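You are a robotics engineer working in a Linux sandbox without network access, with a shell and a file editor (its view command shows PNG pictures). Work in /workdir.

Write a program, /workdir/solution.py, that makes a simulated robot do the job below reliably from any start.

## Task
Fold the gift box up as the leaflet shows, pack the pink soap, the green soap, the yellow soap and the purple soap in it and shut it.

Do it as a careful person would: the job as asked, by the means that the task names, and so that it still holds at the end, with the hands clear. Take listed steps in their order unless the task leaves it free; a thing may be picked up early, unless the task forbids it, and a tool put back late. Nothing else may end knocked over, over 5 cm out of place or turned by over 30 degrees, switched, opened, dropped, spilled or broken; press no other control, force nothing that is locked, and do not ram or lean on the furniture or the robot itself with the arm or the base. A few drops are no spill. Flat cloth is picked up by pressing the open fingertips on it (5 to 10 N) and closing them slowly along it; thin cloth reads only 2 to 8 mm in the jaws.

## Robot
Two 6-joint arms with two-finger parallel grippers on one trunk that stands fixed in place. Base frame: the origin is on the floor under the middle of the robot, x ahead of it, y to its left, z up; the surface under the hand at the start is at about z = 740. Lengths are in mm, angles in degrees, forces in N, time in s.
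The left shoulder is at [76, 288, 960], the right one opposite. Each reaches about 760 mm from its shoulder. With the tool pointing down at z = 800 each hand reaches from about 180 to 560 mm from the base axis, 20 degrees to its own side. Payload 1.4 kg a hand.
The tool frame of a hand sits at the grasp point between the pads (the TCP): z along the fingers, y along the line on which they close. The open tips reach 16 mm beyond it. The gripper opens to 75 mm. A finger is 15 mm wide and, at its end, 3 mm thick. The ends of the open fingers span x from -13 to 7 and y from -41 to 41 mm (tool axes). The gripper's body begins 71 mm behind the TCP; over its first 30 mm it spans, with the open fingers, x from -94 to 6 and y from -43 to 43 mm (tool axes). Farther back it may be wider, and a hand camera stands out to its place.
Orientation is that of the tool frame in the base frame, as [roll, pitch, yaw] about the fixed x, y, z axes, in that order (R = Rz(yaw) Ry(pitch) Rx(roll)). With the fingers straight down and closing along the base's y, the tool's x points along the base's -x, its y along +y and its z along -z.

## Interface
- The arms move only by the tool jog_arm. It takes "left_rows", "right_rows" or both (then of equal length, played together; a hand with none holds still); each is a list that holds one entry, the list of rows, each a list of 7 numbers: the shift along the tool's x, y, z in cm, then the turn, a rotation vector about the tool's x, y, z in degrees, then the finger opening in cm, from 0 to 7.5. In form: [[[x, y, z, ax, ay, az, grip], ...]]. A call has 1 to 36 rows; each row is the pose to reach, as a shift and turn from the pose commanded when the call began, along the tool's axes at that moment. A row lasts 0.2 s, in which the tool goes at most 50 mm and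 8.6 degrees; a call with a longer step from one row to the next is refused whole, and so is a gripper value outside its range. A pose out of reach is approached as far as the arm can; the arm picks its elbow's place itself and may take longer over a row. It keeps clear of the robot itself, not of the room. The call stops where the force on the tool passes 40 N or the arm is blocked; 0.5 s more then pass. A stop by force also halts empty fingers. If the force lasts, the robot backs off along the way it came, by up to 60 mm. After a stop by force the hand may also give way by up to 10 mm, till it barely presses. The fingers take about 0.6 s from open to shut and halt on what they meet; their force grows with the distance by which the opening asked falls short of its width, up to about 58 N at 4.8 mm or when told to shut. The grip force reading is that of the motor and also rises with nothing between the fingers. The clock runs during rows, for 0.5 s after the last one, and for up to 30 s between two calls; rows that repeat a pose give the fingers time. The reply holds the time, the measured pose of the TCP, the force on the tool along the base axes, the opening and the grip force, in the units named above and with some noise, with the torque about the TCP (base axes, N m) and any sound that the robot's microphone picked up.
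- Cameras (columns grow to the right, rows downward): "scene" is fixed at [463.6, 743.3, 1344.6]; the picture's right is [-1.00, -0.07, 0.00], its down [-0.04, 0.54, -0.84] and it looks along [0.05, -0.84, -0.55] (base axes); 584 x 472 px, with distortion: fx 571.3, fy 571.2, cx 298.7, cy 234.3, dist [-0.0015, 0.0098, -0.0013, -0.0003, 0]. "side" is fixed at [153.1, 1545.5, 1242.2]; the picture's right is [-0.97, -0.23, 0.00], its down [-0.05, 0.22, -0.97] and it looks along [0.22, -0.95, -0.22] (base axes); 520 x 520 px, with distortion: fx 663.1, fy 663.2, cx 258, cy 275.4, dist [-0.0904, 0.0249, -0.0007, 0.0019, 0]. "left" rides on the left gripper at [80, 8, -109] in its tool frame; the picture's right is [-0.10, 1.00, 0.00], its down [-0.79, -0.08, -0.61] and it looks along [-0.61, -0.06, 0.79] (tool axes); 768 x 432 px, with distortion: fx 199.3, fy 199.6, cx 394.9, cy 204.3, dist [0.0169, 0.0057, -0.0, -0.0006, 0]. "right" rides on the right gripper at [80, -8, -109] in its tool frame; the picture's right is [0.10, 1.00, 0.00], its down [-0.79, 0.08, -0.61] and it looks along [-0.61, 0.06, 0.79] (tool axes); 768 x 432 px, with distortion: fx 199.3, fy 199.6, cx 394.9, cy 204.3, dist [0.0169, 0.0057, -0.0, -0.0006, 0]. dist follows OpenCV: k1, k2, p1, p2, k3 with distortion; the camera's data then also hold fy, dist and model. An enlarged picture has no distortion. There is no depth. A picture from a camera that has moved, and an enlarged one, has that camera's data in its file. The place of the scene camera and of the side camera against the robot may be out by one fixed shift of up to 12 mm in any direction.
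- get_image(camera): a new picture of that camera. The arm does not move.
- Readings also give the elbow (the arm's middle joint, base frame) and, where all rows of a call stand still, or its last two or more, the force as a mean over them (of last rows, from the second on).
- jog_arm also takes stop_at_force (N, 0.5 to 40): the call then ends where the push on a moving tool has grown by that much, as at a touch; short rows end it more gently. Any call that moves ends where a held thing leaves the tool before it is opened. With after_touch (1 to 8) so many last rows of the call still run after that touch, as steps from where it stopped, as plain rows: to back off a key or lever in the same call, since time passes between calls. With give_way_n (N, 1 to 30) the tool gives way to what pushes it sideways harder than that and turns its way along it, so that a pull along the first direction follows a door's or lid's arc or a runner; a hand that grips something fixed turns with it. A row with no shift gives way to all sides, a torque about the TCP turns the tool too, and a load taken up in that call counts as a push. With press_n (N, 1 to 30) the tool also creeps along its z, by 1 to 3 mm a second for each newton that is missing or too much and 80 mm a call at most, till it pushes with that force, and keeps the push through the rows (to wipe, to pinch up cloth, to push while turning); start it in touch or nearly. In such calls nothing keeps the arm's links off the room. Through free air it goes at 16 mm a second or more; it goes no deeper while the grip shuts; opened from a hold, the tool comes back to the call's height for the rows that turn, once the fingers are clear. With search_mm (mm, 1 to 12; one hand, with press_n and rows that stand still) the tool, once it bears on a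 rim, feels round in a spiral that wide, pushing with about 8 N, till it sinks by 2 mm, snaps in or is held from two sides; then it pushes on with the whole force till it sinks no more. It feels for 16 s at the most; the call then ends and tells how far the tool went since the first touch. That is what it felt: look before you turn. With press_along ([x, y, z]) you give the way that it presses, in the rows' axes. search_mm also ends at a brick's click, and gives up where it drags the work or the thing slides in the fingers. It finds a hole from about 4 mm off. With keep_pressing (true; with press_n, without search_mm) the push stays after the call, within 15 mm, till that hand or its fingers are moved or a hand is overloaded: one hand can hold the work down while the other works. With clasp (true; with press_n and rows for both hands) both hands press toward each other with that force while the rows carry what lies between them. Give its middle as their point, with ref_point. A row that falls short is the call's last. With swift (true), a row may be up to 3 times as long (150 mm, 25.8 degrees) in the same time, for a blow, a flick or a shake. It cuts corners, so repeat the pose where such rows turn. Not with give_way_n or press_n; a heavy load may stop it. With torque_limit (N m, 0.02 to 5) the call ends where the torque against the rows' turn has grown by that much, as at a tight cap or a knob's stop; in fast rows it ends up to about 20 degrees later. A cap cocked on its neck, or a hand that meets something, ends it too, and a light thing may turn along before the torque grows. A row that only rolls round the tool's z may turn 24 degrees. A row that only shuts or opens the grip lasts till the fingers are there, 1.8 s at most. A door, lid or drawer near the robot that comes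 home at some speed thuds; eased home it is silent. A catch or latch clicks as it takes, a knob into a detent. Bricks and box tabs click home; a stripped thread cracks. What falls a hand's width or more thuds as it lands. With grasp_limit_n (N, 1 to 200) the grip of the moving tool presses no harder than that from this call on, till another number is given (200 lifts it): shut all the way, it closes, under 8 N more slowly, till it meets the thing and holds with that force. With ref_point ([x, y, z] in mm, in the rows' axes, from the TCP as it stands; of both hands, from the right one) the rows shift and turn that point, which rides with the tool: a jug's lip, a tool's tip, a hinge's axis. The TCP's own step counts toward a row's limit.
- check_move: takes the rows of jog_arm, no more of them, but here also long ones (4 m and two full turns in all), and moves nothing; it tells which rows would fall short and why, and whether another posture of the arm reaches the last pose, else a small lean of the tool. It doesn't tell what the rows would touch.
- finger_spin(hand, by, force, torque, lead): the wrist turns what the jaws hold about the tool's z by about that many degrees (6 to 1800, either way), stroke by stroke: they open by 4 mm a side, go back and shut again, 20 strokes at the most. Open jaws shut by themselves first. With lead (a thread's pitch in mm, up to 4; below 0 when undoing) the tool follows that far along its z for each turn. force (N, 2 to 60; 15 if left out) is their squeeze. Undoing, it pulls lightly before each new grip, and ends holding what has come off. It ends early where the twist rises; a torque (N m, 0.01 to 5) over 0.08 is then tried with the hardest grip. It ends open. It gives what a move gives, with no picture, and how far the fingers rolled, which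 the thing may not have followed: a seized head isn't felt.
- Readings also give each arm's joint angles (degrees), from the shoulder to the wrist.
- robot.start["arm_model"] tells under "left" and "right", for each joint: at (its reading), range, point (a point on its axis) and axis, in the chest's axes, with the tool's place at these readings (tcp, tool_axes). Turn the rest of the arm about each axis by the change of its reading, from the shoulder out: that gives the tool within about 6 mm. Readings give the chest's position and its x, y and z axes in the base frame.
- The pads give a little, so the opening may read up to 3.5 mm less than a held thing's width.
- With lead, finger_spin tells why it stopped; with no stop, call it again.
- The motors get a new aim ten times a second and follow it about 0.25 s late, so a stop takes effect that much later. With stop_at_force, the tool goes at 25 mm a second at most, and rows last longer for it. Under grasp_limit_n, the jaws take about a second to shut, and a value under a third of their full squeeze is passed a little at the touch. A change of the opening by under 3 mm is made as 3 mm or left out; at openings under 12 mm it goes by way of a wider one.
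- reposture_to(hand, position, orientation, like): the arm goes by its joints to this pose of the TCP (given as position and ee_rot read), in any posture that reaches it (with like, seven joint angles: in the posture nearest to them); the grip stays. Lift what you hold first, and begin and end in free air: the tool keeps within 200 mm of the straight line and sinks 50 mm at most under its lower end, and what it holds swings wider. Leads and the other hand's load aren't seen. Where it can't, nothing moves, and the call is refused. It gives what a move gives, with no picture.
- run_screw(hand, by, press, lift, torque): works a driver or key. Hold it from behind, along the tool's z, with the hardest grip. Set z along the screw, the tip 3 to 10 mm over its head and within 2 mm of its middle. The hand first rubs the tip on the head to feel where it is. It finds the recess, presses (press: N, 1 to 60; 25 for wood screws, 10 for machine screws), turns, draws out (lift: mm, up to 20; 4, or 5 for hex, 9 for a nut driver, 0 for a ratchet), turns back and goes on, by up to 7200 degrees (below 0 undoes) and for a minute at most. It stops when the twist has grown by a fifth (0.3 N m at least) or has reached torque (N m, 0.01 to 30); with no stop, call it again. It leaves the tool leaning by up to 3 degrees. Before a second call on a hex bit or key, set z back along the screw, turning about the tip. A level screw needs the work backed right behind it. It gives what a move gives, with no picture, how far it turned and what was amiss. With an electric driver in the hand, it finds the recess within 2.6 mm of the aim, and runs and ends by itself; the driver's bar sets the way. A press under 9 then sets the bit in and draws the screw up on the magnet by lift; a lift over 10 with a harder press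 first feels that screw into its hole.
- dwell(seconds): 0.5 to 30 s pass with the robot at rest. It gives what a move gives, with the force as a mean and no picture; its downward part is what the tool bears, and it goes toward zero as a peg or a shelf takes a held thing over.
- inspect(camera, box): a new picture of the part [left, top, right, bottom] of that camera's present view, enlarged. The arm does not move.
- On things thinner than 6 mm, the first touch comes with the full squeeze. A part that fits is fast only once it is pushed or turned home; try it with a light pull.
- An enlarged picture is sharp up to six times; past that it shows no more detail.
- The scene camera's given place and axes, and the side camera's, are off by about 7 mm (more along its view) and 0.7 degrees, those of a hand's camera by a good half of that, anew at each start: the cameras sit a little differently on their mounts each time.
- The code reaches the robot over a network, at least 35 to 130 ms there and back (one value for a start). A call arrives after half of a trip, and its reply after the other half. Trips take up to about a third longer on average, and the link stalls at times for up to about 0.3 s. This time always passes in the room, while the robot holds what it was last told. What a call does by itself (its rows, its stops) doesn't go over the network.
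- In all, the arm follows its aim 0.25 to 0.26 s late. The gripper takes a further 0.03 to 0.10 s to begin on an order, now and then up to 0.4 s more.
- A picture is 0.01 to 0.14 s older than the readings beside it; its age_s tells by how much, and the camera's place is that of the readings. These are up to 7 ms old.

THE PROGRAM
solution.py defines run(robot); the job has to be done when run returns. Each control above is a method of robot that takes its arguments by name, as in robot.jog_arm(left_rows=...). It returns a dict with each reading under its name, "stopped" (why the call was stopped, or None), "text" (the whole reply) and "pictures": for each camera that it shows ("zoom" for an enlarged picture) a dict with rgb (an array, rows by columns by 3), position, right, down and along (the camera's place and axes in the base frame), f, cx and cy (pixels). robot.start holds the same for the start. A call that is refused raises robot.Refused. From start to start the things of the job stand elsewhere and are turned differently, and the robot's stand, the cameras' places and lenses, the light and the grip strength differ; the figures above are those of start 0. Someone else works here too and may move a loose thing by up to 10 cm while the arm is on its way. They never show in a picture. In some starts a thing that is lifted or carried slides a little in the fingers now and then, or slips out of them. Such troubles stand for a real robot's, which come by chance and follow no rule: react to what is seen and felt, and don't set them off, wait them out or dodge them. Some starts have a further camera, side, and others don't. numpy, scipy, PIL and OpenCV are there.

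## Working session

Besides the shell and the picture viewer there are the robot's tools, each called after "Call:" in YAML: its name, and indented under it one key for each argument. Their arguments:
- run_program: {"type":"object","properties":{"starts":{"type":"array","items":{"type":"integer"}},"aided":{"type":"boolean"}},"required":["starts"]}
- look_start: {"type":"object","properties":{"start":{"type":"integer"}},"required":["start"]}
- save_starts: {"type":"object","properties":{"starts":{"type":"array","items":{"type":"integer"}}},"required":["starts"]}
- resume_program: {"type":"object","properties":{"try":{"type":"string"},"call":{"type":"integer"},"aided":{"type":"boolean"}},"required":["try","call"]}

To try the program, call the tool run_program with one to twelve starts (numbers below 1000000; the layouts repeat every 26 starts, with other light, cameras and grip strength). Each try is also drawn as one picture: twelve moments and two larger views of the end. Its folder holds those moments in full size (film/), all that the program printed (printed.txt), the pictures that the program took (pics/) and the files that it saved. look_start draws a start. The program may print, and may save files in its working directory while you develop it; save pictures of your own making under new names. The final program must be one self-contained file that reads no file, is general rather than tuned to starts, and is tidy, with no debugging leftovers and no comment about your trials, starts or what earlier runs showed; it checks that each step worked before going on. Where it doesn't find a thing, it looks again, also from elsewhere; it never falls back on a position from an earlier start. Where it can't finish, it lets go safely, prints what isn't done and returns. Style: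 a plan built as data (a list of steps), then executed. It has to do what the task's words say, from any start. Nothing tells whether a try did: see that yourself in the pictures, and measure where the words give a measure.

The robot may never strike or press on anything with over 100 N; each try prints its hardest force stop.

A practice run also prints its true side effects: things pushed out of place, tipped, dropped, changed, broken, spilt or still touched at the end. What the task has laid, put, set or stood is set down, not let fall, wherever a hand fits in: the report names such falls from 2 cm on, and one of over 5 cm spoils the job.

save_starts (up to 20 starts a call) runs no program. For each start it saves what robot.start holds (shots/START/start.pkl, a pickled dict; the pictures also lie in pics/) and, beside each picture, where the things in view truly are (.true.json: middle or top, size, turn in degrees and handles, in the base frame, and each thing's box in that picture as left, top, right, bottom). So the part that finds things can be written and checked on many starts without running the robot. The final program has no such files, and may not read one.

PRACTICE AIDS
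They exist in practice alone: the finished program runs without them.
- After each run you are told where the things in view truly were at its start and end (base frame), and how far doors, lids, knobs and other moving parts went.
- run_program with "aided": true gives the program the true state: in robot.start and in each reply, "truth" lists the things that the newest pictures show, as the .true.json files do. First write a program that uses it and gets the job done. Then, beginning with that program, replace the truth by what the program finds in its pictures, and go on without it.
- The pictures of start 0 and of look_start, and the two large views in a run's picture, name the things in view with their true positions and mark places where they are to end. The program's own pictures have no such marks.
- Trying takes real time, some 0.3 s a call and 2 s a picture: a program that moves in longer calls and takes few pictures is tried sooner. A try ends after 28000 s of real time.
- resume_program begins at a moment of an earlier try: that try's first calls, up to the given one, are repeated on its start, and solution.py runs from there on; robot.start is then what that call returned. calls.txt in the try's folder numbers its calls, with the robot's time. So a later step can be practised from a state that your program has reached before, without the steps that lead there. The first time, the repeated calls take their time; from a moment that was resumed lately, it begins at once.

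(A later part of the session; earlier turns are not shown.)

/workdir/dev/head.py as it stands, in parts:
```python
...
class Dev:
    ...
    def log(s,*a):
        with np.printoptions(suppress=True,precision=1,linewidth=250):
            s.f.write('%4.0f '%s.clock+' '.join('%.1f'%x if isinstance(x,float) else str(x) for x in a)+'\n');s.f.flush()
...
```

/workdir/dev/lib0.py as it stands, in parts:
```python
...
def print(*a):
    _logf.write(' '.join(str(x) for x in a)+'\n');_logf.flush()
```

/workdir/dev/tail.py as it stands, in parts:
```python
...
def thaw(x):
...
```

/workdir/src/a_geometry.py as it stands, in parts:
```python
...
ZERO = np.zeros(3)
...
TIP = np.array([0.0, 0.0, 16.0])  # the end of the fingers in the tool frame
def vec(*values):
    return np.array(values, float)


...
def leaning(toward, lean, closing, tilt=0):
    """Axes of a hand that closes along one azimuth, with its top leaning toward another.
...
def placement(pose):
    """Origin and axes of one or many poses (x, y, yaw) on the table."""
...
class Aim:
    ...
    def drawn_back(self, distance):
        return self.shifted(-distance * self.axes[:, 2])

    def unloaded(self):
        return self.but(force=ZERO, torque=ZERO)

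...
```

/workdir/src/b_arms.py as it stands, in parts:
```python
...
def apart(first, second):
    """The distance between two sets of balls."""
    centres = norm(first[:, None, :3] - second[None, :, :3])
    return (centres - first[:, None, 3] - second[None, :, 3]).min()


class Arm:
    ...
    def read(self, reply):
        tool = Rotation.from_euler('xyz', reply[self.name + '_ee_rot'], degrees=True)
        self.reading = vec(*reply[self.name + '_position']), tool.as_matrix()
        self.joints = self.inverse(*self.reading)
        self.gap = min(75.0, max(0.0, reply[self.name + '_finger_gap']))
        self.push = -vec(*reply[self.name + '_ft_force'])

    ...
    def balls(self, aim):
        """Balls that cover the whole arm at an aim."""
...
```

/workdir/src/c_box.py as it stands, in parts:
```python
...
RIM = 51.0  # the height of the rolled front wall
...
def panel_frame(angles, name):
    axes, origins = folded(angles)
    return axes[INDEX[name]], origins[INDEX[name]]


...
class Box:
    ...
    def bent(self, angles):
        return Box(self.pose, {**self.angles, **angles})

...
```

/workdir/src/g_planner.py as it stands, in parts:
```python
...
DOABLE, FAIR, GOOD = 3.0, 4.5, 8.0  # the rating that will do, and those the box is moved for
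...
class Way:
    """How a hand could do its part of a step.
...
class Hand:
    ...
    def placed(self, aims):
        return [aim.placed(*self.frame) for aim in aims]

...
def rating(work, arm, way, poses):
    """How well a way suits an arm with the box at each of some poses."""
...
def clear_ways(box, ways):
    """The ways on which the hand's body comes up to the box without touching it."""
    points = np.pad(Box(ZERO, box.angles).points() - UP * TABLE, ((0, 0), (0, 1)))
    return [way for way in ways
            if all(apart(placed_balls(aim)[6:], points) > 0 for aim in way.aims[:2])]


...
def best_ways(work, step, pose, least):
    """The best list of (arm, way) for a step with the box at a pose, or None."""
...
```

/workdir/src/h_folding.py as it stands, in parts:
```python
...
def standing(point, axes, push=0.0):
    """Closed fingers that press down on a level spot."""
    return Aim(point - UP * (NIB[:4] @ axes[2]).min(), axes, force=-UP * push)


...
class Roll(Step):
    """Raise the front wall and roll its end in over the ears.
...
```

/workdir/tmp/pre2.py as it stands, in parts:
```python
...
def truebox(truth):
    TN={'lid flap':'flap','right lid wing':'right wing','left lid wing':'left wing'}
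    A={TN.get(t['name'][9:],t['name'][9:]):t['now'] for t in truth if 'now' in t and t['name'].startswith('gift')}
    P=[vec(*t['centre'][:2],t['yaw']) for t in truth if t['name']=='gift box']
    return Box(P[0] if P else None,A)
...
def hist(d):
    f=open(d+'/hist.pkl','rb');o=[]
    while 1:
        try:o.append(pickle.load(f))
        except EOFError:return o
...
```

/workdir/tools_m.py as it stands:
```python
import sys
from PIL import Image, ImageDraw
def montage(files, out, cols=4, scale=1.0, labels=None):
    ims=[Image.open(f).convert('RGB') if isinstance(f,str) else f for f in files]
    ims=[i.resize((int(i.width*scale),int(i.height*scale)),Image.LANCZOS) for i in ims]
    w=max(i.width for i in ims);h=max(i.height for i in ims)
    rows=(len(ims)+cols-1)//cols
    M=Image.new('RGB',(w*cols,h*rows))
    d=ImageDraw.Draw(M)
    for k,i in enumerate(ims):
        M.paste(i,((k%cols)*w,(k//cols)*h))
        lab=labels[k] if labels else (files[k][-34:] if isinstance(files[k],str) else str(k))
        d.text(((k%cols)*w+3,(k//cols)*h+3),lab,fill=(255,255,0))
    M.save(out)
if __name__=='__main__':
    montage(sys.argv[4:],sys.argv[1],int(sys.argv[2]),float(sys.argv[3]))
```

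```bash
cd /workdir && cat dev/tail.py && cat build.py && cat tmp/h.py && cat lg && ls dev runs | head -100
```

```text
def freeze(x):
    if type(x).__name__ in('Arm','Aim','Box','Table','Workplace','Soap'): return ('OBJ',type(x).__name__,{k:freeze(v) for k,v in x.__dict__.items() if k not in('robot','room','tries','setbacks')})
    if type(x) in(list,): return [freeze(v) for v in x]
    if type(x) is dict: return {k:freeze(v) for k,v in x.items()}
    return x
def thaw(x):
    if type(x) is tuple and len(x)==3 and isinstance(x[0],str) and x[0]=='OBJ':
        o=object.__new__(globals()[x[1]]);o.__dict__.update({k:thaw(v) for k,v in x[2].items()})
        if x[1]=='Table': o.room=CELL*ndimage.distance_transform_edt(CELL*np.arange(70)>=o.height[...,None]).astype(np.float32)
        if x[1]=='Workplace': o.tries,o.setbacks=Counter(),Counter()
        return o
    if type(x) is list: return [thaw(v) for v in x]
    if type(x) is dict: return {k:thaw(v) for k,v in x.items()}
    return x
def marker(work,name):
    work.wait(.5);dev.log('MARK',name,dev.angles(work.box.angles))
    open(f'mark_{name}.pkl','wb').write(zlib.compress(pickle.dumps(dict(clock=dev.clock,work=freeze(work),stage=name,P=dev.P,A=dev.A))))
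if RES:
    RES=pickle.loads(zlib.decompress(base64.b85decode(RES)));_W=Workplace;PLAN=[[]]*RES['stage']+PLAN[RES['stage']:];dev.P,dev.A=RES['P'],RES['A']
    def resumed(robot): w=thaw(RES['work']);w.robot=robot;w.get_ready=lambda:None;return w
    _run=run;_mark=marker
    def marker(work,name):
        if name>RES['stage']: g=work.__dict__.pop('get_ready',None);_mark(work,name)
    def run(robot):
        def init(self,robot): self.__dict__.update(resumed(robot).__dict__)
        Workplace.__init__=init;_run(robot)
#!/usr/bin/env python3
"""build.py final | build.py [-x dev/exp.py] [run mark]"""
import sys,glob,re,pickle,zlib,base64
a=sys.argv[1:];src=''.join(open(f).read() for f in sorted(glob.glob('/workdir/src/*.py')))
if a==['final']:
    out=''.join(l for l in src.splitlines(True) if not l.rstrip().endswith('#D'))
else:
    exp=''
    if a[:1]==['-x']: exp=open(a[1]).read();a=a[2:]
    res='RES=None\n'
    if a:
        d=glob.glob('/workdir/runs/'+a[0]+'*')[0];raw=open(f'{d}/mark_{a[1]}.pkl','rb').read();clock=pickle.loads(zlib.decompress(raw))['clock']
        res='RES=%r\n'%base64.b85encode(raw);print(d,[l.strip() for l in open(d+'/calls.txt') if abs(float(l.split()[1])-clock)<.25])
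    out=open('/workdir/dev/head.py').read()+res+src+open('/workdir/dev/tail.py').read()+exp
open('/workdir/solution.py','w').write(out)
"""h.py run start t0 t1 hand names"""
exec(open('/workdir/tmp/pre2.py').read())
SH={'front wall':'front','wall top':'top','inner wall':'inner','back wall':'back','right side':'s+','left side':'s-','right front ear':'fe+','left front ear':'fe-','right back ear':'be+','left back ear':'be-','right wing':'w+','left wing':'w-','lid':'lid','flap':'flap'}
d=glob.glob(f'/workdir/runs/{sys.argv[1]}_start{sys.argv[2]}')[0];t0,t1=map(float,sys.argv[3:5]);P=None
cal=[l for l in open(d+'/log.txt') if ' err [' in l and float(l.split()[0])<t0+1];off=np.array(cal[-1].split('err [')[1].split(']')[0].split(),float) if cal else ZERO
for h in hist(d):
    r=h['r']
    if not r.get('truth'): continue
    b=truebox(r['truth']);P=b.pose if b.pose is not None else P
    if t0<=r['clock']<=t1:
        o,B=placement(P+off);s='%.1f'%r['clock'];f=lambda v:'[%.0f %.0f %.0f]'%tuple(B.T@v)
        for c in sys.argv[5]:
            a=h['arms'][c=='r'];n=('left','right')[c=='r'];x=a['actual'];tip=x['point']+x['axes']@(TIP-x['at'])
            s+=f" {c} tip{f(tip-o)} z{f(x['axes'][:,2]*57)} lag{f(a['aim']['point']-x['point'])} F{f(-np.array(r[n+'_ft_force']))} g{r[n+'_finger_gap']:.0f}"
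        tl=[t['tilt'] for t in r['truth'] if t['name']=='gift box']
        print(s,'|',' '.join('%s=%.0f'%(SH[n],a) for n,a in b.angles.items() if SH[n] in sys.argv[6:]),P,tl[0] if tl and tl[0] else '','CLICK' if 'click' in r['text'] else '')
#!/bin/bash
# lg RUN START FROM [N]
sed -n "/$3/,\$p" /workdir/runs/$1_start$2/log.txt | grep -v "stops so far\|settled" | sed 's/np.float64//g; s/array(\[\], dtype=float64)//; s/array//; s/look \[\([0-9]*\), [0-9, ]*\]/look \1/; s/  */ /g' | cut -c1-${W:-190} | head -${4:-30}
dev:
box.py
e1.py
e10.py
e11.py
e2.py
e3.py
e4.py
e5.py
e6.py
e7.py
e8.py
e9.py
flatfit.py
head.py
kin.py
lib0.py
mo.py
mock.py
ops.py
prim.py
shut4.py
tail.py
tru.py
two.py
x1.py

runs:
003_start11
004_start22
005_start22
006_start22
007_start22
008_start22
009_start22
010_start22
011_start22
012_start22
013_start22
014_start22
015_start22
015_start9
016_start22
017_start22
018_start22
019_start22
020_start22
021_start22
022_start22
023_start22
024_start22
025_start22
026_start22
027_start22
028_start22
029_start22
030_start22
031_start22
032_start22
033_start22
034_start22
035_start22
036_start22
037_start22
038_start22
039_start22
040_start22
041_start22
042_start22
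043_start22
044_start22
045_start22
046_start22
047_start22
048_start22
049_start22
050_start22
051_start22
052_start22
053_start22
054_start22
055_start22
056_start22
057_start22
058_start22
059_start22
060_start0
060_start1
060_start11
060_start16
060_start24
060_start7
061_start0
061_start1
061_start11
061_start16
061_start22
061_start9
```

```bash
cd /workdir && cat src/d_vision.py
```

```text
# ---------------------------------------------------------------- seeing the box

EVERY_EDGE = np.ones(len(EDGE_PANEL), bool)
CORNERS = np.vstack(OUTLINES)
CORNER_PANEL = np.repeat(np.arange(len(NAMES)), [len(outline) for outline in OUTLINES])
CORNER_STARTS = np.cumsum([len(outline) for outline in OUTLINES])[:-1]
COARSE, FINE = (30, 20, 12, 8, 5, 3, 2), (10, 7, 5, 3, 2)  # how far off edges are sought, in turn
SHRINK = 3  # silhouettes are compared in pictures this much smaller


def camera_pose(picture):
    u, _, v = np.linalg.svd(np.stack([picture[key] for key in ('right', 'down', 'along')], 1))
    return vec(*picture['position']), u @ v


def sample(image, pixels, outside=0):
    grid = np.asarray(pixels, np.float32)
    values = cv2.remap(image, grid.reshape(-1, 1, 2) if grid.ndim == 2 else grid, None,
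                       cv2.INTER_LINEAR, borderValue=outside)
    return values.reshape(grid.shape[:-1] + image.shape[2:])


class Camera:
    """A pinhole camera at a place in the base frame."""

    def __init__(self, picture, eye, axes):
        self.eye, self.axes = eye, axes
        self.focal = picture['f']
        self.centre = vec(picture['cx'], picture['cy'])
        self.size = vec(*picture['rgb'].shape[1::-1])

    def depth(self, points):
        return (points - self.eye) @ self.axes[:, 2]

    def pixels(self, points):
        local = (points - self.eye) @ self.axes
        flat = local[..., :2] / np.maximum(local[..., 2:], 10)
        return np.clip(flat * self.focal + self.centre, -9000, 9000)

    def covers(self, points):
        pixels = self.pixels(points)
        return (self.depth(points) > 20) & ((pixels > 2) & (pixels < self.size - 3)).all(-1)

    def sees(self, points, balls):
        """Which points lie in the picture and behind none of the balls."""
        rays, middles = points - self.eye, balls[:, :3] - self.eye
        along = rays / norm(rays)[:, None] @ middles.T
        behind = (along > 0) & (norm(middles) ** 2 - along ** 2 < (balls[:, 3] + 5) ** 2)
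        behind &= (norm(middles) > 1.5 * balls[:, 3]) & (along < norm(rays)[:, None])
        return self.covers(points) & ~behind.any(1)

    def on_level(self, pixels, height):
        """Where the rays through some pixels meet a level plane."""
        rays = (pixels - self.centre) / self.focal @ self.axes[:, :2].T + self.axes[:, 2]
        return self.eye + rays * (height - self.eye[2]) / np.minimum(rays[..., 2:], -1e-3)


class View(Camera):
    """An enlarged picture with the robot masked out.

    slack is by how many mm and degrees its camera may lie off the given place.
    """

    def __init__(self, picture, eye, axes, balls, slack):
        super().__init__(picture, eye, axes)
        self.slack = np.repeat(slack, 3)
        self.rgb = cv2.GaussianBlur(picture['rgb'].astype(np.float32), (0, 0), 0.7)
        self.clear = (picture['rgb'].max(2) > 0).astype(np.float32)
        self.mask_out(balls)
        red, green, blue = np.moveaxis(self.rgb, 2, 0)
        glare = np.clip((red - 232) / 16, 0, 1) * np.clip((blue - green + 6) / 5, 0, 1)
        red = red + glare * np.maximum(1.22 * green - red, 0)
        level = cv2.blur(cv2.dilate(red, np.ones((9, 9), np.uint8)), (5, 5)) + 25
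        self.shades = np.dstack([np.maximum((red - green) / level, -0.06), red / level,
                                 cv2.erode(self.clear, np.ones((3, 3), np.uint8))])
        pink = (red - green - np.maximum(green - blue, 0)) / (red + 25)
        self.pink = cv2.resize(np.clip((pink - 0.06) / 0.06, -1, 1) * self.clear, None,
                               fx=1 / SHRINK, fy=1 / SHRINK, interpolation=cv2.INTER_AREA)

    def mask_out(self, balls):
        turn = np.radians(np.arange(0, 360, 30))[:, None]
        for *middle, radius in balls:
            ray = middle - self.eye
            if norm(ray) > 1.5 * radius and self.depth(vec(*middle)) > -radius / 2:
                x, y, _ = tool_axes(ray, self.axes @ vec(0.8, 0.6, 0)).T
                rim = self.pixels(middle + (1.1 * radius + 3) * (np.cos(turn) * x + np.sin(turn) * y))
                cv2.fillConvexPoly(self.clear, cv2.convexHull(rim.astype(np.int32)), 0)

    def silhouette(self, panels):
        axes, origins = panels
        corners = np.einsum('nij,nj->ni', axes[CORNER_PANEL], CORNERS) + origins[CORNER_PANEL]
        pixels = np.rint(((self.pixels(corners) + 0.5) / SHRINK - 0.5) * 8).astype(np.int32)
        mask = np.zeros(self.pink.shape, np.uint8)
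        for outline in np.split(pixels, CORNER_STARTS):
            cv2.fillPoly(mask, [outline], 1, shift=3)
        return mask

    def overlap(self, panels):
        """The pink less the other area within the box's outline, in units of 150 square mm."""
        pixel = SHRINK * (self.eye[2] - TABLE) / max(0.5, -self.axes[2, 2]) / self.focal
        return self.pink[self.silhouette(panels) > 0].sum() * pixel ** 2 / 150

    def hidden(self, panels, points, own):
        axes, origins = panels
        eye = np.einsum('kji,kj->ki', axes, self.eye - origins)[:, None]
        rays = (points - self.eye) @ axes
        part = (np.sign(eye[..., 2]) * CARD / 2 - eye[..., 2]) / (rays[..., 2] + 1e-9)
        panel = np.arange(len(NAMES))[:, None]
        covers = panel_at(eye + rays * part[..., None]) == panel
        before = (part > 0) & (part < 1 - 2.5 / norm(points - self.eye))
        return (covers & before & (panel != own)).any(0)

    def edges(self, panels, chosen, reach, steps):
        """Look for the chosen edges of the box within `reach` mm of where they should be.

        For each edge point in sight this gives its index, its place, the direction across it,
        the pixels per mm there, and how far off and how clearly an edge shows.
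        """
        axes, origins = panels
        height = ((self.eye - origins) * axes[:, :, 2]).sum(1)
        face = np.sign(height)
        crease = EDGE_NEIGHBOUR >= 0
        index = np.flatnonzero(chosen & (~crease | (face[EDGE_PANEL] < face[EDGE_NEIGHBOUR])))
        panel = EDGE_PANEL[index]
        flat = EDGE_POINT[index] + EDGE_OUT[index] * crease[index, None] * 0.8
        flat[:, 2] = face[panel] * CARD / 2
        points = np.einsum('nij,nj->ni', axes[panel], flat) + origins[panel]
        out = np.einsum('nij,nj->ni', axes[panel], EDGE_OUT[index])
        across = np.cross(points - self.eye, np.cross(axes[panel, :, 2], out))
        across *= (np.sign((across * out).sum(1)) / norm(across))[:, None]
        pixels, normals = self.pixels(points), across @ self.axes[:, :2] / self.focal
        scale = 1 / (np.maximum(self.depth(points), 1) * norm(normals) + 1e-9)
        normals /= norm(normals)[:, None] + 1e-9
        keep = self.covers(points) & (abs(height[panel]) > 0.12 * norm(points - self.eye))
        if keep.any():
            keep[keep] = sample(self.clear, pixels[keep]) > 0.99
            keep[keep] = ~self.hidden(panels, points[keep], panel[keep])
        if reach > 7 and keep.any():
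            beyond = pixels[keep, None] + (normals * scale[:, None])[keep, None] * [[6], [reach]]
            keep[keep] = ~sample(self.silhouette(panels), beyond / SHRINK).any(1)
        if not keep.any():
            return None
        pixels, normals, scale = pixels[keep, None], normals[keep, None], scale[keep]
        span = np.maximum(reach * scale, 1.5)[:, None]
        places = np.linspace(-1, 1, 2 * steps + 1)
        half = np.maximum(1.0, span / steps)
        inner, outer = (sample(self.shades, pixels + normals * (span * places + d)[..., None])
                        for d in (-half, half))
        fall = inner - outer
        strength = np.maximum(fall[..., 0], 0.35 * abs(fall[..., 1]))
        strength *= (inner[..., 0] > 0.06) & (np.minimum(inner[..., 2], outer[..., 2]) > 0.99)
        best = (strength * (1 - 0.15 * places ** 2)).argmax(1)
        clarity = np.minimum(strength[np.arange(len(best)), best] / 0.11, 1)
        return index[keep], points[keep], across[keep], scale, places[best] * span[:, 0] / scale, clarity


def likeness(box, views, chosen=EVERY_EDGE):
    """How well the pictures bear a box out, by its outline and by the chosen edges."""
    panels, total = box.panels(), 0.0
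    for view in views:
        total += view.overlap(panels)
        found = view.edges(panels, chosen, 1.6, 2) if chosen.any() else None
        if found:
            total += (found[-1] - 0.4).sum()
    return total


def support(box, views):
    """For each panel, how many of its edge points should be in sight and how many show."""
    due, shown = np.zeros((2, len(NAMES)))
    for view in views:
        found = view.edges(box.panels(), EVERY_EDGE, 1.6, 3)
        if found:
            np.add.at(due, EDGE_PANEL[found[0]], 1)
            np.add.at(shown, EDGE_PANEL[found[0]], found[-1] > 0.55)
    return due, shown


def slid(box, views, step):
    """Slide and turn a box until its outline covers the most pink."""
    def value(pose):
        moved = Box(pose, box.angles)
        return likeness(moved, views, ~EVERY_EDGE) - 0.1 * moved.distance(box)

    moves = np.vstack([np.eye(3), -np.eye(3)]) * [1, 1, 0.4]
    pose, best = box.pose, value(box.pose)
    while step > 2:
        values = [value(pose + move * step) for move in moves]
        if max(values) > best:
            pose, best = pose + moves[np.argmax(values)] * step, max(values)
        else:
            step /= 2
    return Box(pose, box.angles)


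def searched(angles, views):
    """The likeliest places of a box anywhere on the table."""
    boxes = [Box(vec(*pose), angles) for pose in itertools.product(
        range(260, 720, 65), range(-150, 450, 65), range(-180, 180, 30))]
    boxes.sort(key=lambda box: -likeness(box, views, ~EVERY_EDGE))
    boxes = [slid(box, views, 24) for box in boxes[:10]]
    return sorted(boxes, key=lambda box: -likeness(box, views, ~EVERY_EDGE))


def edges_of(names):
    """The edges that move with any of these creases."""
    return MOVED_BY[:, [INDEX[name] for name in names]].any(1)[EDGE_PANEL]


def refined(box, views, reaches, pose_slack=30.0, chosen=EVERY_EDGE):
    """Fit the box, and each camera within its slack, to the edges in the pictures.

    Creases that have never been folded stay flat. The cameras are moved in place.
    Also gives the information matrix of the last camera.
    """
    count = 3 + len(NAMES)
    slack = np.concatenate([[pose_slack] * 3, [5 if box.angles[name] else 1e-6 for name in NAMES],
                            *(view.slack for view in views)])
    total = np.zeros(len(slack))
    for reach in reaches:
        axes, origins = panels = box.panels()
        hinge_axes = np.einsum('kij,kj->ki', axes, CREASE_AXES) * np.pi / 180
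        hinges = np.einsum('kij,kj->ki', axes, CREASE_POINTS) + origins
        rows, misses, noises = [np.zeros((0, len(slack)))], [[]], [[]]
        for k, view in enumerate(views):
            found = view.edges(panels, chosen, reach, 14)
            if found:
                index, points, across, scale, miss, _ = (part[found[-1] > 0.5] for part in found)
                row = np.zeros((len(index), len(slack)))
                row[:, :2] = across[:, :2]
                row[:, 2] = np.cross(points - origins[0], across)[:, 2] * np.pi / 180
                swing = np.cross(hinge_axes, points[:, None] - hinges)
                row[:, 3:count] = (swing * across[:, None]).sum(2) * MOVED_BY[EDGE_PANEL[index]]
                row[:, count + 6 * k:][:, :6] = -np.c_[
                    across, np.cross(points - view.eye, across) * np.pi / 180]
                rows.append(row)
                misses.append(miss)
                noises.append(np.hypot(0.4 / scale, 0.2 + reach / 8))
        rows, misses, noises = map(np.concatenate, (rows, misses, noises))
        change = np.zeros(len(slack))
        for width in (4, 2.5, 2):
            weights = 1 / (1 + ((misses - rows @ change) / noises / width) ** 2) ** 2 / noises ** 2 / 4
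            information = rows.T @ (rows * weights[:, None])
            change = np.linalg.solve(information + np.diag(slack ** -2.0),
                                     rows.T @ (weights * misses) - total / slack ** 2)
        total += change
        box = Box(box.pose + change[:3], {name: box.angles[name] and box.angles[name] + turn
                                          for name, turn in zip(NAMES, change[3:])})
        for view, shift in zip(views, change[count:].reshape(-1, 6)):
            view.eye, view.axes = view.eye + shift[:3], rot(shift[3:]) @ view.axes
    return box, information[-6:, -6:]


def swept(box, views, name):
    """Try every angle of one crease. Also tells by how much the best beats all unlike it."""
    angles = np.arange(1, 131, 3.0)
    chosen = edges_of([name])
    values = np.array([likeness(box.bent({name: angle}), views, chosen) for angle in angles])
    values -= np.minimum(abs(angles - box.angles[name]) / 12, 3)
    best = angles[values.argmax()]
    return box.bent({name: best}), values.max() - values[abs(angles - best) > 14].max()


def tracked(box, views, loose):
    """Fit the box anew; the loose creases may have moved far. Also tells if the fit is sure."""
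    steady = ~edges_of(loose)
    cameras = [(view.eye, view.axes) for view in views]
    for start, reaches in ((box, FINE), (slid(box, views, 24), COARSE)):
        for view, camera in zip(views, cameras):
            view.eye, view.axes = camera
        found, _ = refined(start, views, reaches, chosen=steady)
        leads = []
        for name in loose:
            found, lead = swept(found, views, name)
            leads.append(lead)
        found, _ = refined(found, views, FINE[1:])
        due, shown = support(found, views)
        dev.fit = '%d %.2f %s' % (due.sum(), shown.sum() / max(1, due.sum()), np.round(leads).astype(int))  #D
        if shown.sum() > max(60, 0.55 * due.sum()):
            return found, min(leads, default=9) > 5
    return box, False
```

```bash
cd /workdir && cat dev/head.py && cat tmp/pre2.py && cat dev/mock.py | head -60
```

```text
import pickle, time as _time, zlib, base64, builtins, numpy as np
SH={'front wall':'front','wall top':'top','inner wall':'inner','back wall':'back','right side':'s+','left side':'s-','right front ear':'fe+','left front ear':'fe-','right back ear':'be+','left back ear':'be-','right wing':'w+','left wing':'w-','lid':'lid','flap':'flap'}
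class Dev:
    def __init__(s): s.f=open('log.txt','w');s.truth=[];s.n=0;s.clock=0;s.t0=_time.time();s.A={};s.P=None;s.tilt=0;s.fit=None;s.fresh=set();s.cheat=False
    def log(s,*a):
        with np.printoptions(suppress=True,precision=1,linewidth=250):
            s.f.write('%4.0f '%s.clock+' '.join('%.1f'%x if isinstance(x,float) else str(x) for x in a)+'\n');s.f.flush()
    def truth_pose(s): return np.zeros(3) if s.P is None else s.P
    def take(s,truth):
        TN={'lid flap':'flap','right lid wing':'right wing','left lid wing':'left wing'}
        for t in truth or []:
            if 'now' in t and t['name'].startswith('gift'): n=TN.get(t['name'][9:],t['name'][9:]);s.A[n]=t['now'];s.fresh.add(n)
            if t['name']=='gift box': s.P=np.array([*t['centre'][:2],t['yaw']]);s.tilt=t['tilt'];s.fresh.add('P')
        if truth: s.truth=truth
    def reply(s,body,r):
        s.clock=r['clock'];s.fresh=set();s.take(r.get('truth'))
        for ln in r['text'].split('\n'):
            if not ln.startswith(('clock','left_','right_','stops so far','chest','left joints','right joints','truth')): s.log('    TEXT',ln)
        with open('hist.pkl','ab') as f: pickle.dump(dict(r={k:v for k,v in r.items() if k!='pictures'},arms=[dict(command=a.command,joints=a.joints,heading=a.heading,aim=dict(a.aim.__dict__),actual=dict(a.actual().__dict__)) for a in body.arms]),f)
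    def view(s,job,view,arm,pic,balls):
        import cv2
        s.n+=1;view.number=s.n
        pickle.dump(dict(name=arm.name if arm else 'scene',pic={**pic,'rgb':cv2.imencode('.jpg',pic['rgb'],[cv2.IMWRITE_JPEG_QUALITY,98,cv2.IMWRITE_JPEG_SAMPLING_FACTOR,0x111111])[1]},eye=view.eye,axes=view.axes,balls=balls,slack=view.slack[[0,3]],clock=s.clock),open('v%03d.pkl'%s.n,'wb'))
    def angles(s,A,only=None): return ' '.join('%s=%.0f'%(SH[n],a) for n,a in A.items() if n in SH and (n in only if only is not None else abs(a)>1.5))
    def looked(s,job,box,sure,views,loose):
        err=''
        if s.P is not None:
            s.take(job.robot.dwell(seconds=.5).get('truth'));s.clock+=0
            d=box.pose-s.P;d[2]=(d[2]+180)%360-180
            err='err %s '%d.round(1)+' '.join('%s:%.0f'%(SH[n],s.A[n]) for n in SH if n in s.fresh and abs(s.A[n]-box.angles[n])>3.5)
        s.log('  look' if sure else '  UNSURE',[getattr(v,'number',0) for v in views],s.fit,box.pose,s.angles(box.angles,loose),err)
        with open('looks.pkl','ab') as f: pickle.dump(dict(n=[getattr(v,'number',0) for v in views],before=(job.box.pose,job.box.angles),after=(box.pose,box.angles),loose=loose,sure=sure,P=s.P,A={n:a for n,a in s.A.items() if n in s.fresh},clock=s.clock),f)
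    def note(s,tag,hand,only=()):
        a=hand.arm;o,B=hand.frame;x=a.actual();f=lambda v:'[%.0f %.0f %.0f]'%tuple(B.T@v)
        s.log('    '+tag,a.name[0],'lag',f(a.aim.point-x.point),'F',f(a.push),'g %.1f'%a.gap,s.angles({n:v for n,v in s.A.items() if n in s.fresh},only),'tilt %s'%s.tilt if s.tilt else '')
    def save(s,n,x): pickle.dump(x,open(n+'.pkl','wb'))
    def mark(s,job,name): marker(job,name)
    def step(s,job,step): s.log('==',step if type(step).__name__!='Slide' else 'slide to %s'%step.poses[-1].round(),job.box.pose,'real %.0f'%(_time.time()-s.t0))
ROLLED=('front wall','wall top','inner wall','left side','right side','left front ear','right front ear');LIDDED=('back wall','lid','flap','left wing','right wing')
dev=Dev()
import glob,pickle,json,time,sys
class _D:
    def __getattr__(s,n): return lambda *a,**k:None
dev=_D()
for f in sorted(glob.glob('/workdir/src/[a-y]_*.py')): exec(compile(open(f).read(),f,'exec'))
np.set_printoptions(suppress=True,precision=1,linewidth=200)
sys.path.insert(0,'/workdir')
from tools_m import montage
from PIL import Image
def overlay(view,box,k=1):
    im=(255*(np.clip(view.rgb,0,255)/255)**.8).astype(np.uint8);im[view.clear<.5]=im[view.clear<.5]//2+np.array([0,0,70],np.uint8)
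    im=cv2.resize(im,None,fx=k,fy=k)
    f=view.edges(box.panels(),EVERY_EDGE,1.6,3) if box is not None else None
    if f:
        for u,c in zip(view.pixels(f[1]),f[-1]): cv2.circle(im,tuple(np.round((u+.5)*k-.5).astype(int)),1,(0,255,0) if c>.55 else (255,0,0),-1)
    return Image.fromarray(im)
def truebox(truth):
    TN={'lid flap':'flap','right lid wing':'right wing','left lid wing':'left wing'}
    A={TN.get(t['name'][9:],t['name'][9:]):t['now'] for t in truth if 'now' in t and t['name'].startswith('gift')}
    P=[vec(*t['centre'][:2],t['yaw']) for t in truth if t['name']=='gift box']
    return Box(P[0] if P else None,A)
def loadview(d,n):
    v=pickle.load(open(f'{d}/v{n:03d}.pkl','rb'));pic={**v['pic'],'rgb':cv2.imdecode(v['pic']['rgb'],1)}
    w=View(pic,v['eye'],v['axes'],v['balls'],v['slack']);w.meta=v;w.raw=pic['rgb'];return w
def hist(d):
    f=open(d+'/hist.pkl','rb');o=[]
    while 1:
        try:o.append(pickle.load(f))
        except EOFError:return o
def start_of(d): return pickle.load(open('/workdir/shots/%d/start.pkl'%(int(d.split('start')[1].split('_')[0].strip('/'))%26),'rb'))
TRUE={0:(457,23,77),1:(432,251,0),2:(391,85,-64),3:(444,163,23),4:(421,198,48),5:(440,179,-9),6:(402,166,21),7:(490,179,-90),8:(437,77,-89),9:(417,64,5),10:(470,127,79),11:(577,180,41),12:(432,240,-13),13:(454,32,5),14:(505,203,132),15:(499,68,-8),16:(532,185,-67),17:(481,248,95),18:(452,226,32),19:(477,80,-42),20:(494,29,-27),21:(415,97,-96),22:(401,130,-90),23:(475,98,102),24:(502,113,-23),25:(475,129,-21)}
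"""planning dry run with a kinematic robot: python3 dev/mock.py N..."""
exec(open('/workdir/tmp/pre2.py').read())
src=open('/workdir/src/z_plan.py').read();exec(src);ROLLED=LIDDED=()
class D(_D):
    def log(s,*a):
        if VERB and not str(a[0]).startswith('    '): print(*a)
dev=D();VERB='-v' in sys.argv
def one(n):
    st=pickle.load(open(f'/workdir/shots/{n}/start.pkl','rb'))
    class Rob:
        start=st;rows=0
        def jog_arm(s,**k):
            r=dict(st,stopped=None,text='');s.rows+=max(len(v[0]) for n,v in k.items() if 'rows' in n)+3
            for a in w.arms:
                p,R=a.forward(a.joints_at(a.aim)[0])[2:];r[a.name+'_position']=p;r[a.name+'_ee_rot']=Rotation.from_matrix(R).as_euler('xyz',degrees=True);r[a.name+'_finger_gap']=a.aim.gap if a.aim.gap<55 else 70
            s.last=r;return r
        def dwell(s,seconds): return s.last
    w=Workplace(Rob());balls=np.vstack([a.balls(a.aim) for a in w.arms])
    V=[View(st['pictures'][c],*camera_pose(st['pictures'][c]),balls,sl) for c,sl in(('left',(10,3)),('right',(10,3)),('scene',(6,.6)))]
    b,_=refined(Box(vec(*TRUE[n]),FLAT),V,COARSE);w.box=b;w.table=Table(V,b);w.look=lambda *a,**k:True;w.settle=lambda a:None
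    out=[];t0=time.time()
    try:
        for stage in PLAN:
            for _ in range(30):
                steps=[s for s in stage if not s.done(w)]
                if not steps: break
                step,choice=next_move(w,steps);dev.log(step if type(step) is not Slide else 'slide',w.box.pose,'%.0f'%(time.time()-t0));attempt(w,step,choice)
                if type(step) is Slide: out.append('>%d,%d,%d'%(*w.box.pose[:2],wrapped(w.box.pose[2])));continue
                if type(step) is Pinch:
                    a=w.box.angles[step.name];w.box=w.box.bent({step.name:a+23 if a<40 else step.rest+5})
                    if a<40 and not step.done(w): continue
                if type(step) is Lock: w.clicks=2
                out.append(type(step).__name__[:2]+''.join(a.name[0] for a,_ in choice))
            else: raise Stuck('loop')
    except (Setback,Stuck) as e:
        if VERB: import traceback;traceback.print_exc();tb=e.__traceback__;exec('while tb.tb_next: tb=tb.tb_next',globals(),d:={'tb':tb});L=d['tb'].tb_frame.f_locals;print({k:v for k,v in L.items() if k in('free','before','room','part')},[(round(o[0])) for o in L.get('options',[])])
        out.append('FAIL %s: %s'%(steps[0],e))
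    print(n,TRUE[n],' '.join(out),'| %.0fs cpu %.0fs robot'%(time.time()-t0,w.robot.rows*.2),flush=True)
for n in sys.argv[1:]:
    if n.isdigit(): one(int(n))
```

```bash
cd /workdir && W=170 ./lg 061 22 'MARK 2' 40; cat dev/two.py | sed -n 1,200p | grep -n "def roll" 
```

```text
 600 MARK 2 s+=79 s-=78 fe+=84 fe-=83 be+=83 be-=81
 600 route to [383.5 215.4 7.8] holds 1 suits 1.0 of 103 refused 1
 600 == slide to [383. 215. 8.] [483.5 175.4 -12.2] real 943
 608 way left ['left side', 0, 0, False] cost 0.0 rating [12.]
 611 look 122 (987, (0.88), ) [482.7 175. -12.2] err [-9.3 1. -0.2] 
 626 look 125 (960, (0.91), ) [385.1 214. 6.8] err [-8.9 0. -0.2] 
 626 == roll the front wall over the ears [385.1 214. 6.8] real 986
 632 way right [15, 90, -30] cost 6.0 rating [9.9]
 636 way left ['right side', 22, -30, False] cost 3.0 rating [12.]
 642 look 128 (847, (0.9), ) [385.3 215.1 6.9] err [-8.7 1.1 -0.1] 
 658 under r lag [-1 5 3] F [1 4 2] g 0.0 front=5 fe-=81 top=3 inner=2 fe+=84 s+=89 
 663 up r lag [3 -8 -2] F [2 7 -2] g 0.0 front=91 fe-=92 s-=76 top=12 inner=10 fe+=90 s+=88 
 666 90 r lag [3 -5 2] F [0 0 -6] g 60.2 front=84 fe-=98 s-=90 top=88 inner=17 fe+=89 s+=89 
 671 rolled r lag [7 -9 5] F [-4 -3 -4] g 10.0 front=90 fe-=90 s-=88 top=70 inner=108 fe+=90 s+=89 
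 679 look 131 (841, (0.79), ([49., 31.])) [386.9 222.2 6.7] front=89 inner=108 err [-8.1 1.2 -0.3] top:76 inner:103 fe+:90 fe-:90
 682 MARK 3 front=89 top=81 inner=108 s+=88 s-=89 fe+=82 fe-=82 be+=83 be-=79
 682 == click the tabs into their slots [386.9 222.2 6.7] real 1104
 688 way left [] cost 0.0 rating [12.]
 694 look 134 (957, (0.78), ) [386.4 222.2 6.7] err [-8.6 1.2 -0.3] top:76 inner:103 fe+:90 fe-:90
 700 TEXT heard: click, click
 701 pressed l lag [0 -1 0] F [0 0 -24] g 0.0 front=90 fe-=90 s-=89 top=91 inner=88 fe+=90 s+=89 
 704 look 137 (977, (0.79), ) [386.7 222.8 6.7] err [-8.3 1.8 -0.3] top:91 inner:88 fe+:90 fe-:90
 707 MARK 4 front=88 top=96 inner=84 s+=89 s-=90 fe+=78 fe-=78 be+=83 be-=79
 707 == fold the left wing up [386.7 222.8 6.7] real 1134
 707 way left [True] cost 0.0 rating [12.]
 711 look 140 (1096, (0.81), ) [386. 223. 6.7] err [-9. 2. -0.3] fe-:90
 716 down l lag [1 -1 -1] F [3 2 -25] g 74.8 
 717 TEXT left hand out of reach, approached as far as the arm can: row 2 (row 2: the arm would meet the robot's body; short by 8.0 mm and 2.0 degrees)
 717 SETBACK the arm stopped (out of reach)
 724 look 143 (1242, (0.81), ([31.8])) [379.6 221.9 9.4] w-=0 err [-9.4 1.9 0.4] 
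 724 == fold the left wing up [379.6 221.9 9.4] real 1162
 724 way left [True] cost 0.0 rating [8.4]
 730 TEXT left hand out of reach, approached as far as the arm can: row 15 (row 15: the arm would meet the robot's body; short by 19.0 mm and 0.0 degrees)
 730 SETBACK the arm stopped (out of reach)
 731 TEXT left hand out of reach, approached as far as the arm can: row 1 (row 1: the arm would meet the robot's body; short by 3.0 mm and 1.0 degrees)
 732 TEXT left hand out of reach, approached as far as the arm can: row 1 (row 1: the arm would meet the robot's body; short by 4.0 mm and 1.0 degrees)
 736 look 146 (1342, (0.8), ([31.6])) [379.7 222.2 9.4] w-=0 err [-9.3 2.2 0.4] 
 736 == fold the left wing up [379.7 222.2 9.4] real 1176
 736 way left [True] cost 0.0 rating [8.4]
 742 look 149 (1027, (0.82), ) [379.6 221.7 9.4] err [-9.4 1.7 0.4] fe-:90
48:def roll(b,h,sg,x,yg=20):
```

```bash
cd /workdir && cat > tmp/rl.py <<'E'
"""rl.py run start t0 t1 : roll state in detail"""
exec(open('/workdir/tmp/pre2.py').read())
d=glob.glob(f'/workdir/runs/{sys.argv[1]}_start{sys.argv[2]}')[0];t0,t1=map(float,sys.argv[3:5]);P=None
cal=[l for l in open(d+'/log.txt') if ' err [' in l and float(l.split()[0])<t0+1] or [l for l in open(d+'/log.txt') if ' err [' in l][:1];off=np.array(cal[-1].split('err [')[1].split(']')[0].split(),float) if cal else ZERO
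for h in hist(d):
    r=h['r']
    if not r.get('truth'): continue
    b=truebox(r['truth']);P=b.pose if b.pose is not None else P
    if t0<=r['clock']<=t1 and 'inner wall' in b.angles:
        A=b.angles;R,o=panel_frame(A,'inner wall');tab=o+R@vec(0,-166.5,0);O,B=placement(P+off);s=''
        for c in sys.argv[5]:
            a=h['arms'][c=='r'];n=('left','right')[c=='r'];x=a['actual'];tip=x['point']+x['axes']@(TIP-x['at']);f=lambda v:'[%.0f %.0f %.0f]'%tuple(B.T@v)
            s+=f" {c} tip{f(tip-O)} z{f(x['axes'][:,2]*57)} F{f(-np.array(r[n+'_ft_force']))} g{r[n+'_finger_gap']:.1f} f{r[n+'_finger_force']:.0f}"
        print('%.1f'%r['clock'],'%.1f %.1f %.1f'%(A['front wall'],A['wall top'],A['inner wall']),'tab y %.1f z %.1f'%tuple(tab[1:]),s,'CLICK' if 'click' in r['text'] else '')
E
for s in 22 9 1 16 0; do t=$(grep -m1 ' rolled ' runs/061_start$s/log.txt | awk '{print $1}'); h=$(grep -m1 ' rolled ' runs/061_start$s/log.txt | awk '{print $3}'); echo "start $s"; python3 tmp/rl.py 061 $s $((t-3)) $((t+7)) $h; done; python3 - <<'E'
import pickle
exec(open('/workdir/tmp/pre2.py').read())
h=hist('/workdir/runs/061_start22')
for t in [x for x in h if x['r'].get('truth')][-1]['r']['truth']:
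    if t['name'] in('gift box','gift box inner wall'): print(t)
E
```

```text
start 22
669.6 88.7 93.0 67.8 tab y -38.4 z 2.5  r tip[7 -54 14] z[27 3 -50] F[4 3 -6] g21.8 f23 
671.2 89.8 69.8 108.4 tab y -53.6 z 1.9  r tip[6 -58 15] z[27 2 -50] F[-4 -3 -4] g10.0 f20 
672.5 89.8 73.8 106.5 tab y -55.3 z 1.4  r tip[5 -59 13] z[27 1 -50] F[7 9 0] g8.6 f41 
673.7 89.6 74.7 104.2 tab y -54.1 z 1.4  r tip[4 -60 13] z[27 1 -50] F[7 7 -0] g29.6 f0 
675.0 89.6 75.0 103.8 tab y -54.0 z 1.3  r tip[-18 -61 56] z[27 1 -50] F[-7 -9 0] g29.6 f0 
676.3 89.6 75.3 103.5 tab y -54.0 z 1.3  r tip[-18 -60 55] z[27 1 -50] F[-3 -4 0] g29.6 f0 
677.8 89.6 75.5 103.4 tab y -54.1 z 1.3  r tip[-18 -60 55] z[27 1 -50] F[-2 -2 -0] g29.6 f0 
start 9
1249.5 88.7 83.8 81.5 tab y -42.2 z 2.3  r tip[-20 -53 17] z[8 2 -56] F[-1 -0 -6] g18.1 f25 
1251.2 89.9 72.1 108.0 tab y -55.2 z 1.6  r tip[-19 -60 16] z[9 0 -56] F[3 1 -6] g8.5 f39 
1252.1 89.9 72.2 108.0 tab y -55.3 z 1.6  r tip[-21 -58 16] z[9 0 -56] F[-7 -2 0] g8.5 f40 
1253.5 89.8 69.7 108.5 tab y -53.7 z 1.9  r tip[-23 -58 16] z[8 0 -56] F[2 1 -0] g29.7 f0 
1254.9 89.8 69.7 108.1 tab y -53.3 z 1.9  r tip[-28 -58 68] z[9 0 -56] F[-8 -2 1] g29.7 f0 
1256.2 51.1 46.2 61.1 tab y -44.5 z 64.0  r tip[-29 -59 69] z[8 0 -56] F[1 1 -0] g29.7 f0 
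1257.5 51.0 46.2 61.1 tab y -44.6 z 64.0  r tip[-30 -59 69] z[8 0 -56] F[1 -0 1] g29.7 f0 
start 1
867.9 88.7 93.8 66.6 tab y -38.1 z 2.5  r tip[8 -50 17] z[27 3 -50] F[6 6 -6] g21.9 f23 
869.2 88.7 89.3 73.1 tab y -39.7 z 2.4  r tip[8 -52 15] z[27 3 -50] F[1 2 -6] g20.5 f38 
871.8 89.9 70.7 109.4 tab y -55.3 z 1.8  r tip[5 -58 12] z[27 1 -50] F[-7 -9 0] g8.9 f41 
873.0 89.6 70.3 106.1 tab y -52.1 z 2.0  r tip[5 -59 14] z[27 1 -50] F[1 2 0] g29.7 f0 
874.0 89.6 70.3 106.0 tab y -52.0 z 2.0  r tip[-14 -57 66] z[27 1 -50] F[5 5 -1] g29.7 f0 
875.2 89.5 70.2 105.9 tab y -51.8 z 2.0  r tip[-14 -53 66] z[27 2 -50] F[-2 -1 -1] g29.7 f0 
start 16
682.3 89.5 70.1 104.8 tab y -50.8 z 2.1  r tip[-18 -58 15] z[10 1 -56] F[-1 -4 -3] g12.0 f14 
684.0 89.9 71.7 108.5 tab y -55.3 z 1.6  r tip[-20 -58 14] z[10 1 -56] F[2 1 -5] g8.8 f41 
685.3 89.9 71.7 108.5 tab y -55.3 z 1.6  r tip[-20 -58 15] z[11 1 -56] F[-4 -11 0] g8.8 f41 
686.7 88.3 63.6 93.7 tab y -36.4 z 7.1  r tip[-20 -52 14] z[11 2 -56] F[-4 -8 2] g29.8 f1 
687.8 57.8 44.2 63.2 tab y -37.5 z 61.5  r tip[-29 -61 65] z[11 1 -56] F[-4 -10 0] g29.8 f0 
689.0 56.5 44.1 63.1 tab y -38.9 z 62.2  r tip[-29 -60 65] z[11 1 -56] F[-2 -3 -1] g29.8 f0 
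690.3 56.4 44.1 63.2 tab y -39.0 z 62.2  r tip[-29 -60 65] z[11 1 -56] F[-1 -2 0] g29.8 f0 
start 0
608.0 88.7 96.0 63.5 tab y -37.3 z 2.5  r tip[-15 -54 16] z[-0 3 -57] F[1 1 -6] g21.1 f22 
609.4 88.7 95.0 65.0 tab y -37.7 z 2.5  r tip[-15 -54 16] z[-0 3 -57] F[-1 -0 -6] g20.7 f44 
610.1 88.7 93.9 66.4 tab y -38.0 z 2.5  r tip[-16 -51 15] z[-0 3 -57] F[-6 -5 -1] g20.7 f43 
611.5 88.3 90.9 59.1 tab y -30.0 z 7.0  r tip[-16 -49 15] z[-0 4 -57] F[-1 -2 -1] g30.0 f0 
612.4 67.4 61.6 39.2 tab y -26.9 z 61.3  r tip[-18 -55 61] z[-1 3 -57] F[-0 -1 1] g30.0 f0 
613.6 65.6 61.2 39.1 tab y -28.9 z 62.8  r tip[-18 -54 62] z[-1 3 -57] F[-1 -0 1] g30.0 f0 
615.0 65.2 61.2 39.3 tab y -29.3 z 62.9  r tip[-19 -55 62] z[-1 3 -57] F[-1 -1 -0] g30.0 f0 
{'name': 'gift box', 'centre': [385.0, 218.0, 742.0], 'size': [173.0, 123.0, 3.0], 'yaw': 10.0, 'tilt': 0, 'foot_top_z': [740.0, 743.0]}
```

```bash
cd /workdir
cat tmp/smap.py; cat > tmp/b1.py <<'E'
exec(open('/workdir/tmp/pre2.py').read());exec(open('/workdir/src/z_plan.py').read())
import zlib
t=open('/workdir/dev/tail.py').read();exec(t[:t.index('def marker')])
w=thaw(pickle.loads(zlib.decompress(open('/workdir/runs/061_start22/mark_2.pkl','rb').read()))['work'])
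step=Roll()
presses=[]
for x in (-70,-45,45,70):
  for toward in range(0,360,30):
    for lean in (25,40,50):
      for closing in range(0,360,45):
        tip=standing(vec(x,-57,RIM+2),leaning(toward,lean,closing),24)
        presses.append(Way(0,[tip.unloaded().drawn_back(25),tip],(x,toward,lean,closing)))
rolled=w.box.bent({'front wall':90.,'wall top':75.,'inner wall':105.})
presses=clear_ways(rolled,presses);print(len(presses))
for pose in [(385,215,7),(400,130,0),(440,100,0),(460,150,-12),(420,60,10),(360,100,0),(420,150,180),(480,100,15),(400,150,25),(400,100,-25)]:
    pose=vec(*pose);ch=best_ways(w,step,pose,FAIR)
    if not ch: print(pose,'none');continue
    (ra,rw),(ha,hw)=ch;rb=ra.balls(rw.aims[-1].placed(*placement(pose)))
    ok=[]
    for p in presses:
        v=rating(w,ha,p,pose[None])[0]
        if v>=FAIR:
            room=min(apart(ha.balls(a.placed(*placement(pose))),rb) for a in p.aims)
            if room>9: ok.append((round(min(v,room/2),1),p.detail))
    print(pose,ra.name,rw.detail,hw.detail,len(ok),sorted(ok)[::-1][:4])
E
python3 tmp/b1.py
```

```text
exec(open('/workdir/tmp/pre2.py').read());exec(open('/workdir/src/z_plan.py').read())
st=pickle.load(open(f'/workdir/shots/22/start.pkl','rb'))
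class R: start=st
class T:
    def clearance(s,p,r=0): return np.full(p.shape[:-1],99.)
    def footing(s,p): return np.full(p.shape[:-1],99.)
w=Workplace(R);w.table=T()
A=dict(FLAT);states=[dict(A)]
for d in ({'left side':79,'right side':79},{n:82 for n in NAMES if 'ear' in n},{'front wall':90,'wall top':90,'inner wall':90},{},{'left wing':92,'right wing':92},{'flap':57},{'back wall':45,'lid':10}): A.update(d);states.append(dict(A))
steps=[(s,a) for stage,a in zip(PLAN,states) for s in stage]
P=GRID.reshape(-1,3);yaws=range(-180,180,20);W=np.zeros((len(steps)*22,len(yaws)*30,3),np.uint8)
for k,(s,a) in enumerate(steps):
    w.box=Box(ZERO,a);t=time.time();m=suitability(w,s,P).reshape(GRID.shape[:3]);print(k,s,m.sum(),'%.1f'%(time.time()-t))
    for j,y in enumerate(yaws):
        im=np.where(m[:,:,(y+180)//10,None],(255,255,255),(60,60,60+40*(y==0)));im[7,14]=(255,0,0);W[k*22:k*22+21,j*30:j*30+29]=im[::-1,::-1]
Image.fromarray(W).resize((W.shape[1]*3,W.shape[0]*3),0).save('/workdir/tmp/a.png')
1116
[385. 215.   7.] right (15, 90, -30) ('right side', 22, -30, False) 2 [(np.float64(6.5), (70, 60, 25, 45)), (np.float64(5.7), (70, 60, 40, 45))]
[400. 130.   0.] none
[440. 100.   0.] none
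[460. 150. -12.] none
[420.  60.  10.] none
[360. 100.   0.] right (-15, 90, -20) ('left side', 22, -30, True) 3 [(np.float64(6.4), (70, 60, 25, 45)), (np.float64(5.8), (70, 60, 40, 0)), (np.float64(4.7), (70, 30, 25, 180))]
[420. 150. 180.] none
[480. 100.  15.] none
[400. 150.  25.] none
[400. 100. -25.] right (-15, 90, 10) ('left side', 22, -30, True) 1 [(np.float64(6.9), (-70, 90, 40, 135))]
```

```bash
cd /workdir && grep -h "out of reach," runs/06[01]_*/log.txt | sed 's/approached as far as the arm can//' | cut -c1-200 | head -20; sed -n 200,203p runs/061_start22/calls.txt | cut -c1-300; for s in 9 1; do echo "start $s"; grep -E "==|SETBACK|MARK|UNSURE" runs/061_start$s/log.txt | sed '/MARK 2/q' | cut -c1-110 | awk '{$1=$1};1' | sed 's/ real.*//; s/\[.*//' | tr '\n' ';' | cut -c1-2500; echo; done
```

```text
 709     TEXT right hand out of reach, : row 2 (row 2: the arm would meet the other arm; short by 30.0 mm and 0.0 degrees)
 714     TEXT right hand out of reach, : row 2 (row 2: the arm would meet the other arm; short by 9.0 mm and 0.0 degrees)
 717     TEXT left hand out of reach, : row 2 (row 2: the arm would meet the robot's body; short by 8.0 mm and 2.0 degrees)
 730     TEXT left hand out of reach, : row 15 (row 15: the arm would meet the robot's body; short by 19.0 mm and 0.0 degrees)
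 731     TEXT left hand out of reach, : row 1 (row 1: the arm would meet the robot's body; short by 3.0 mm and 1.0 degrees)
 732     TEXT left hand out of reach, : row 1 (row 1: the arm would meet the robot's body; short by 4.0 mm and 1.0 degrees)
 750     TEXT left hand out of reach, : row 1 (row 1: the arm would meet the robot's body; short by 20.0 mm and 4.0 degrees)
 771     TEXT left hand out of reach, : row 1 (row 1: the arm would meet the robot's body; short by 18.0 mm and 4.0 degrees)
 792     TEXT left hand out of reach, : row 2 (row 2: the arm would meet the robot's body; short by 23.0 mm and 5.0 degrees)
 814     TEXT left hand out of reach, : row 1 (row 1: the arm would meet the robot's body; short by 12.0 mm and 3.0 degrees)
200 309.1 s jog_arm
201 312.1 s jog_arm
202 313.6 s jog_arm
203 317.3 s dwell
start 9
122 MARK 0;122 == slide to ;137 == fold the left side up ;168 == fold the left side up ;193 == fold the left side up ;217 == fold the left side up ;238 == slide to ;260 == fold the right side up ;278 SETBACK the arm stopped (stopped in row 4 (right hand): the force on the tool passed its limit at 40 N (t;285 == fold the right side up ;309 == fold the right side up ;335 == fold the right side up ;359 == fold the right side up ;385 MARK 1 s+=78 s-=77;385 == fold the right front ear in ;431 == fold the left back ear in ;481 UNSURE ;491 == fold the right back ear in ;536 == slide to ;564 == fold the left front ear in ;611 UNSURE ;622 == fold the left front ear in ;663 UNSURE ;675 == fold the left front ear in ;716 UNSURE ;728 == fold the left front ear in ;770 UNSURE ;781 == fold the left front ear in ;823 UNSURE ;834 == fold the left front ear in ;875 UNSURE ;887 == fold the left front ear in ;927 UNSURE ;939 == fold the left front ear in ;980 UNSURE ;991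 == fold the left front ear in ;1035 UNSURE ;1046 == fold the left front ear in ;1089 UNSURE ;1100 == fold the left front ear in ;1145 UNSURE ;1156 == fold the left front ear in ;1199 UNSURE ;1215 MARK 2 s+=78 s-=77 fe+=79 fe-=86 be+=82 be-=83;

start 1
125 MARK 0;125 == fold the left side up ;146 == fold the left side up ;169 == fold the left side up ;191 == fold the left side up ;212 == slide to ;231 == fold the right side up ;254 == fold the right side up ;277 == fold the right side up ;299 == fold the right side up ;323 MARK 1 s+=80 s-=74;323 == slide to ;346 == fold the right front ear in ;393 == fold the left back ear in ;445 UNSURE ;455 == fold the left back ear in ;494 UNSURE ;505 == fold the left back ear in ;550 UNSURE ;560 == fold the left back ear in ;601 UNSURE ;611 == fold the left back ear in ;653 UNSURE ;663 == fold the right back ear in ;704 == slide to ;709 SETBACK the arm stopped (out of reach);723 == slide to ;744 == fold the left front ear in ;792 UNSURE ;807 MARK 2 s+=79 s-=77 fe+=78 fe-=79 be+=80 be-=87;
```

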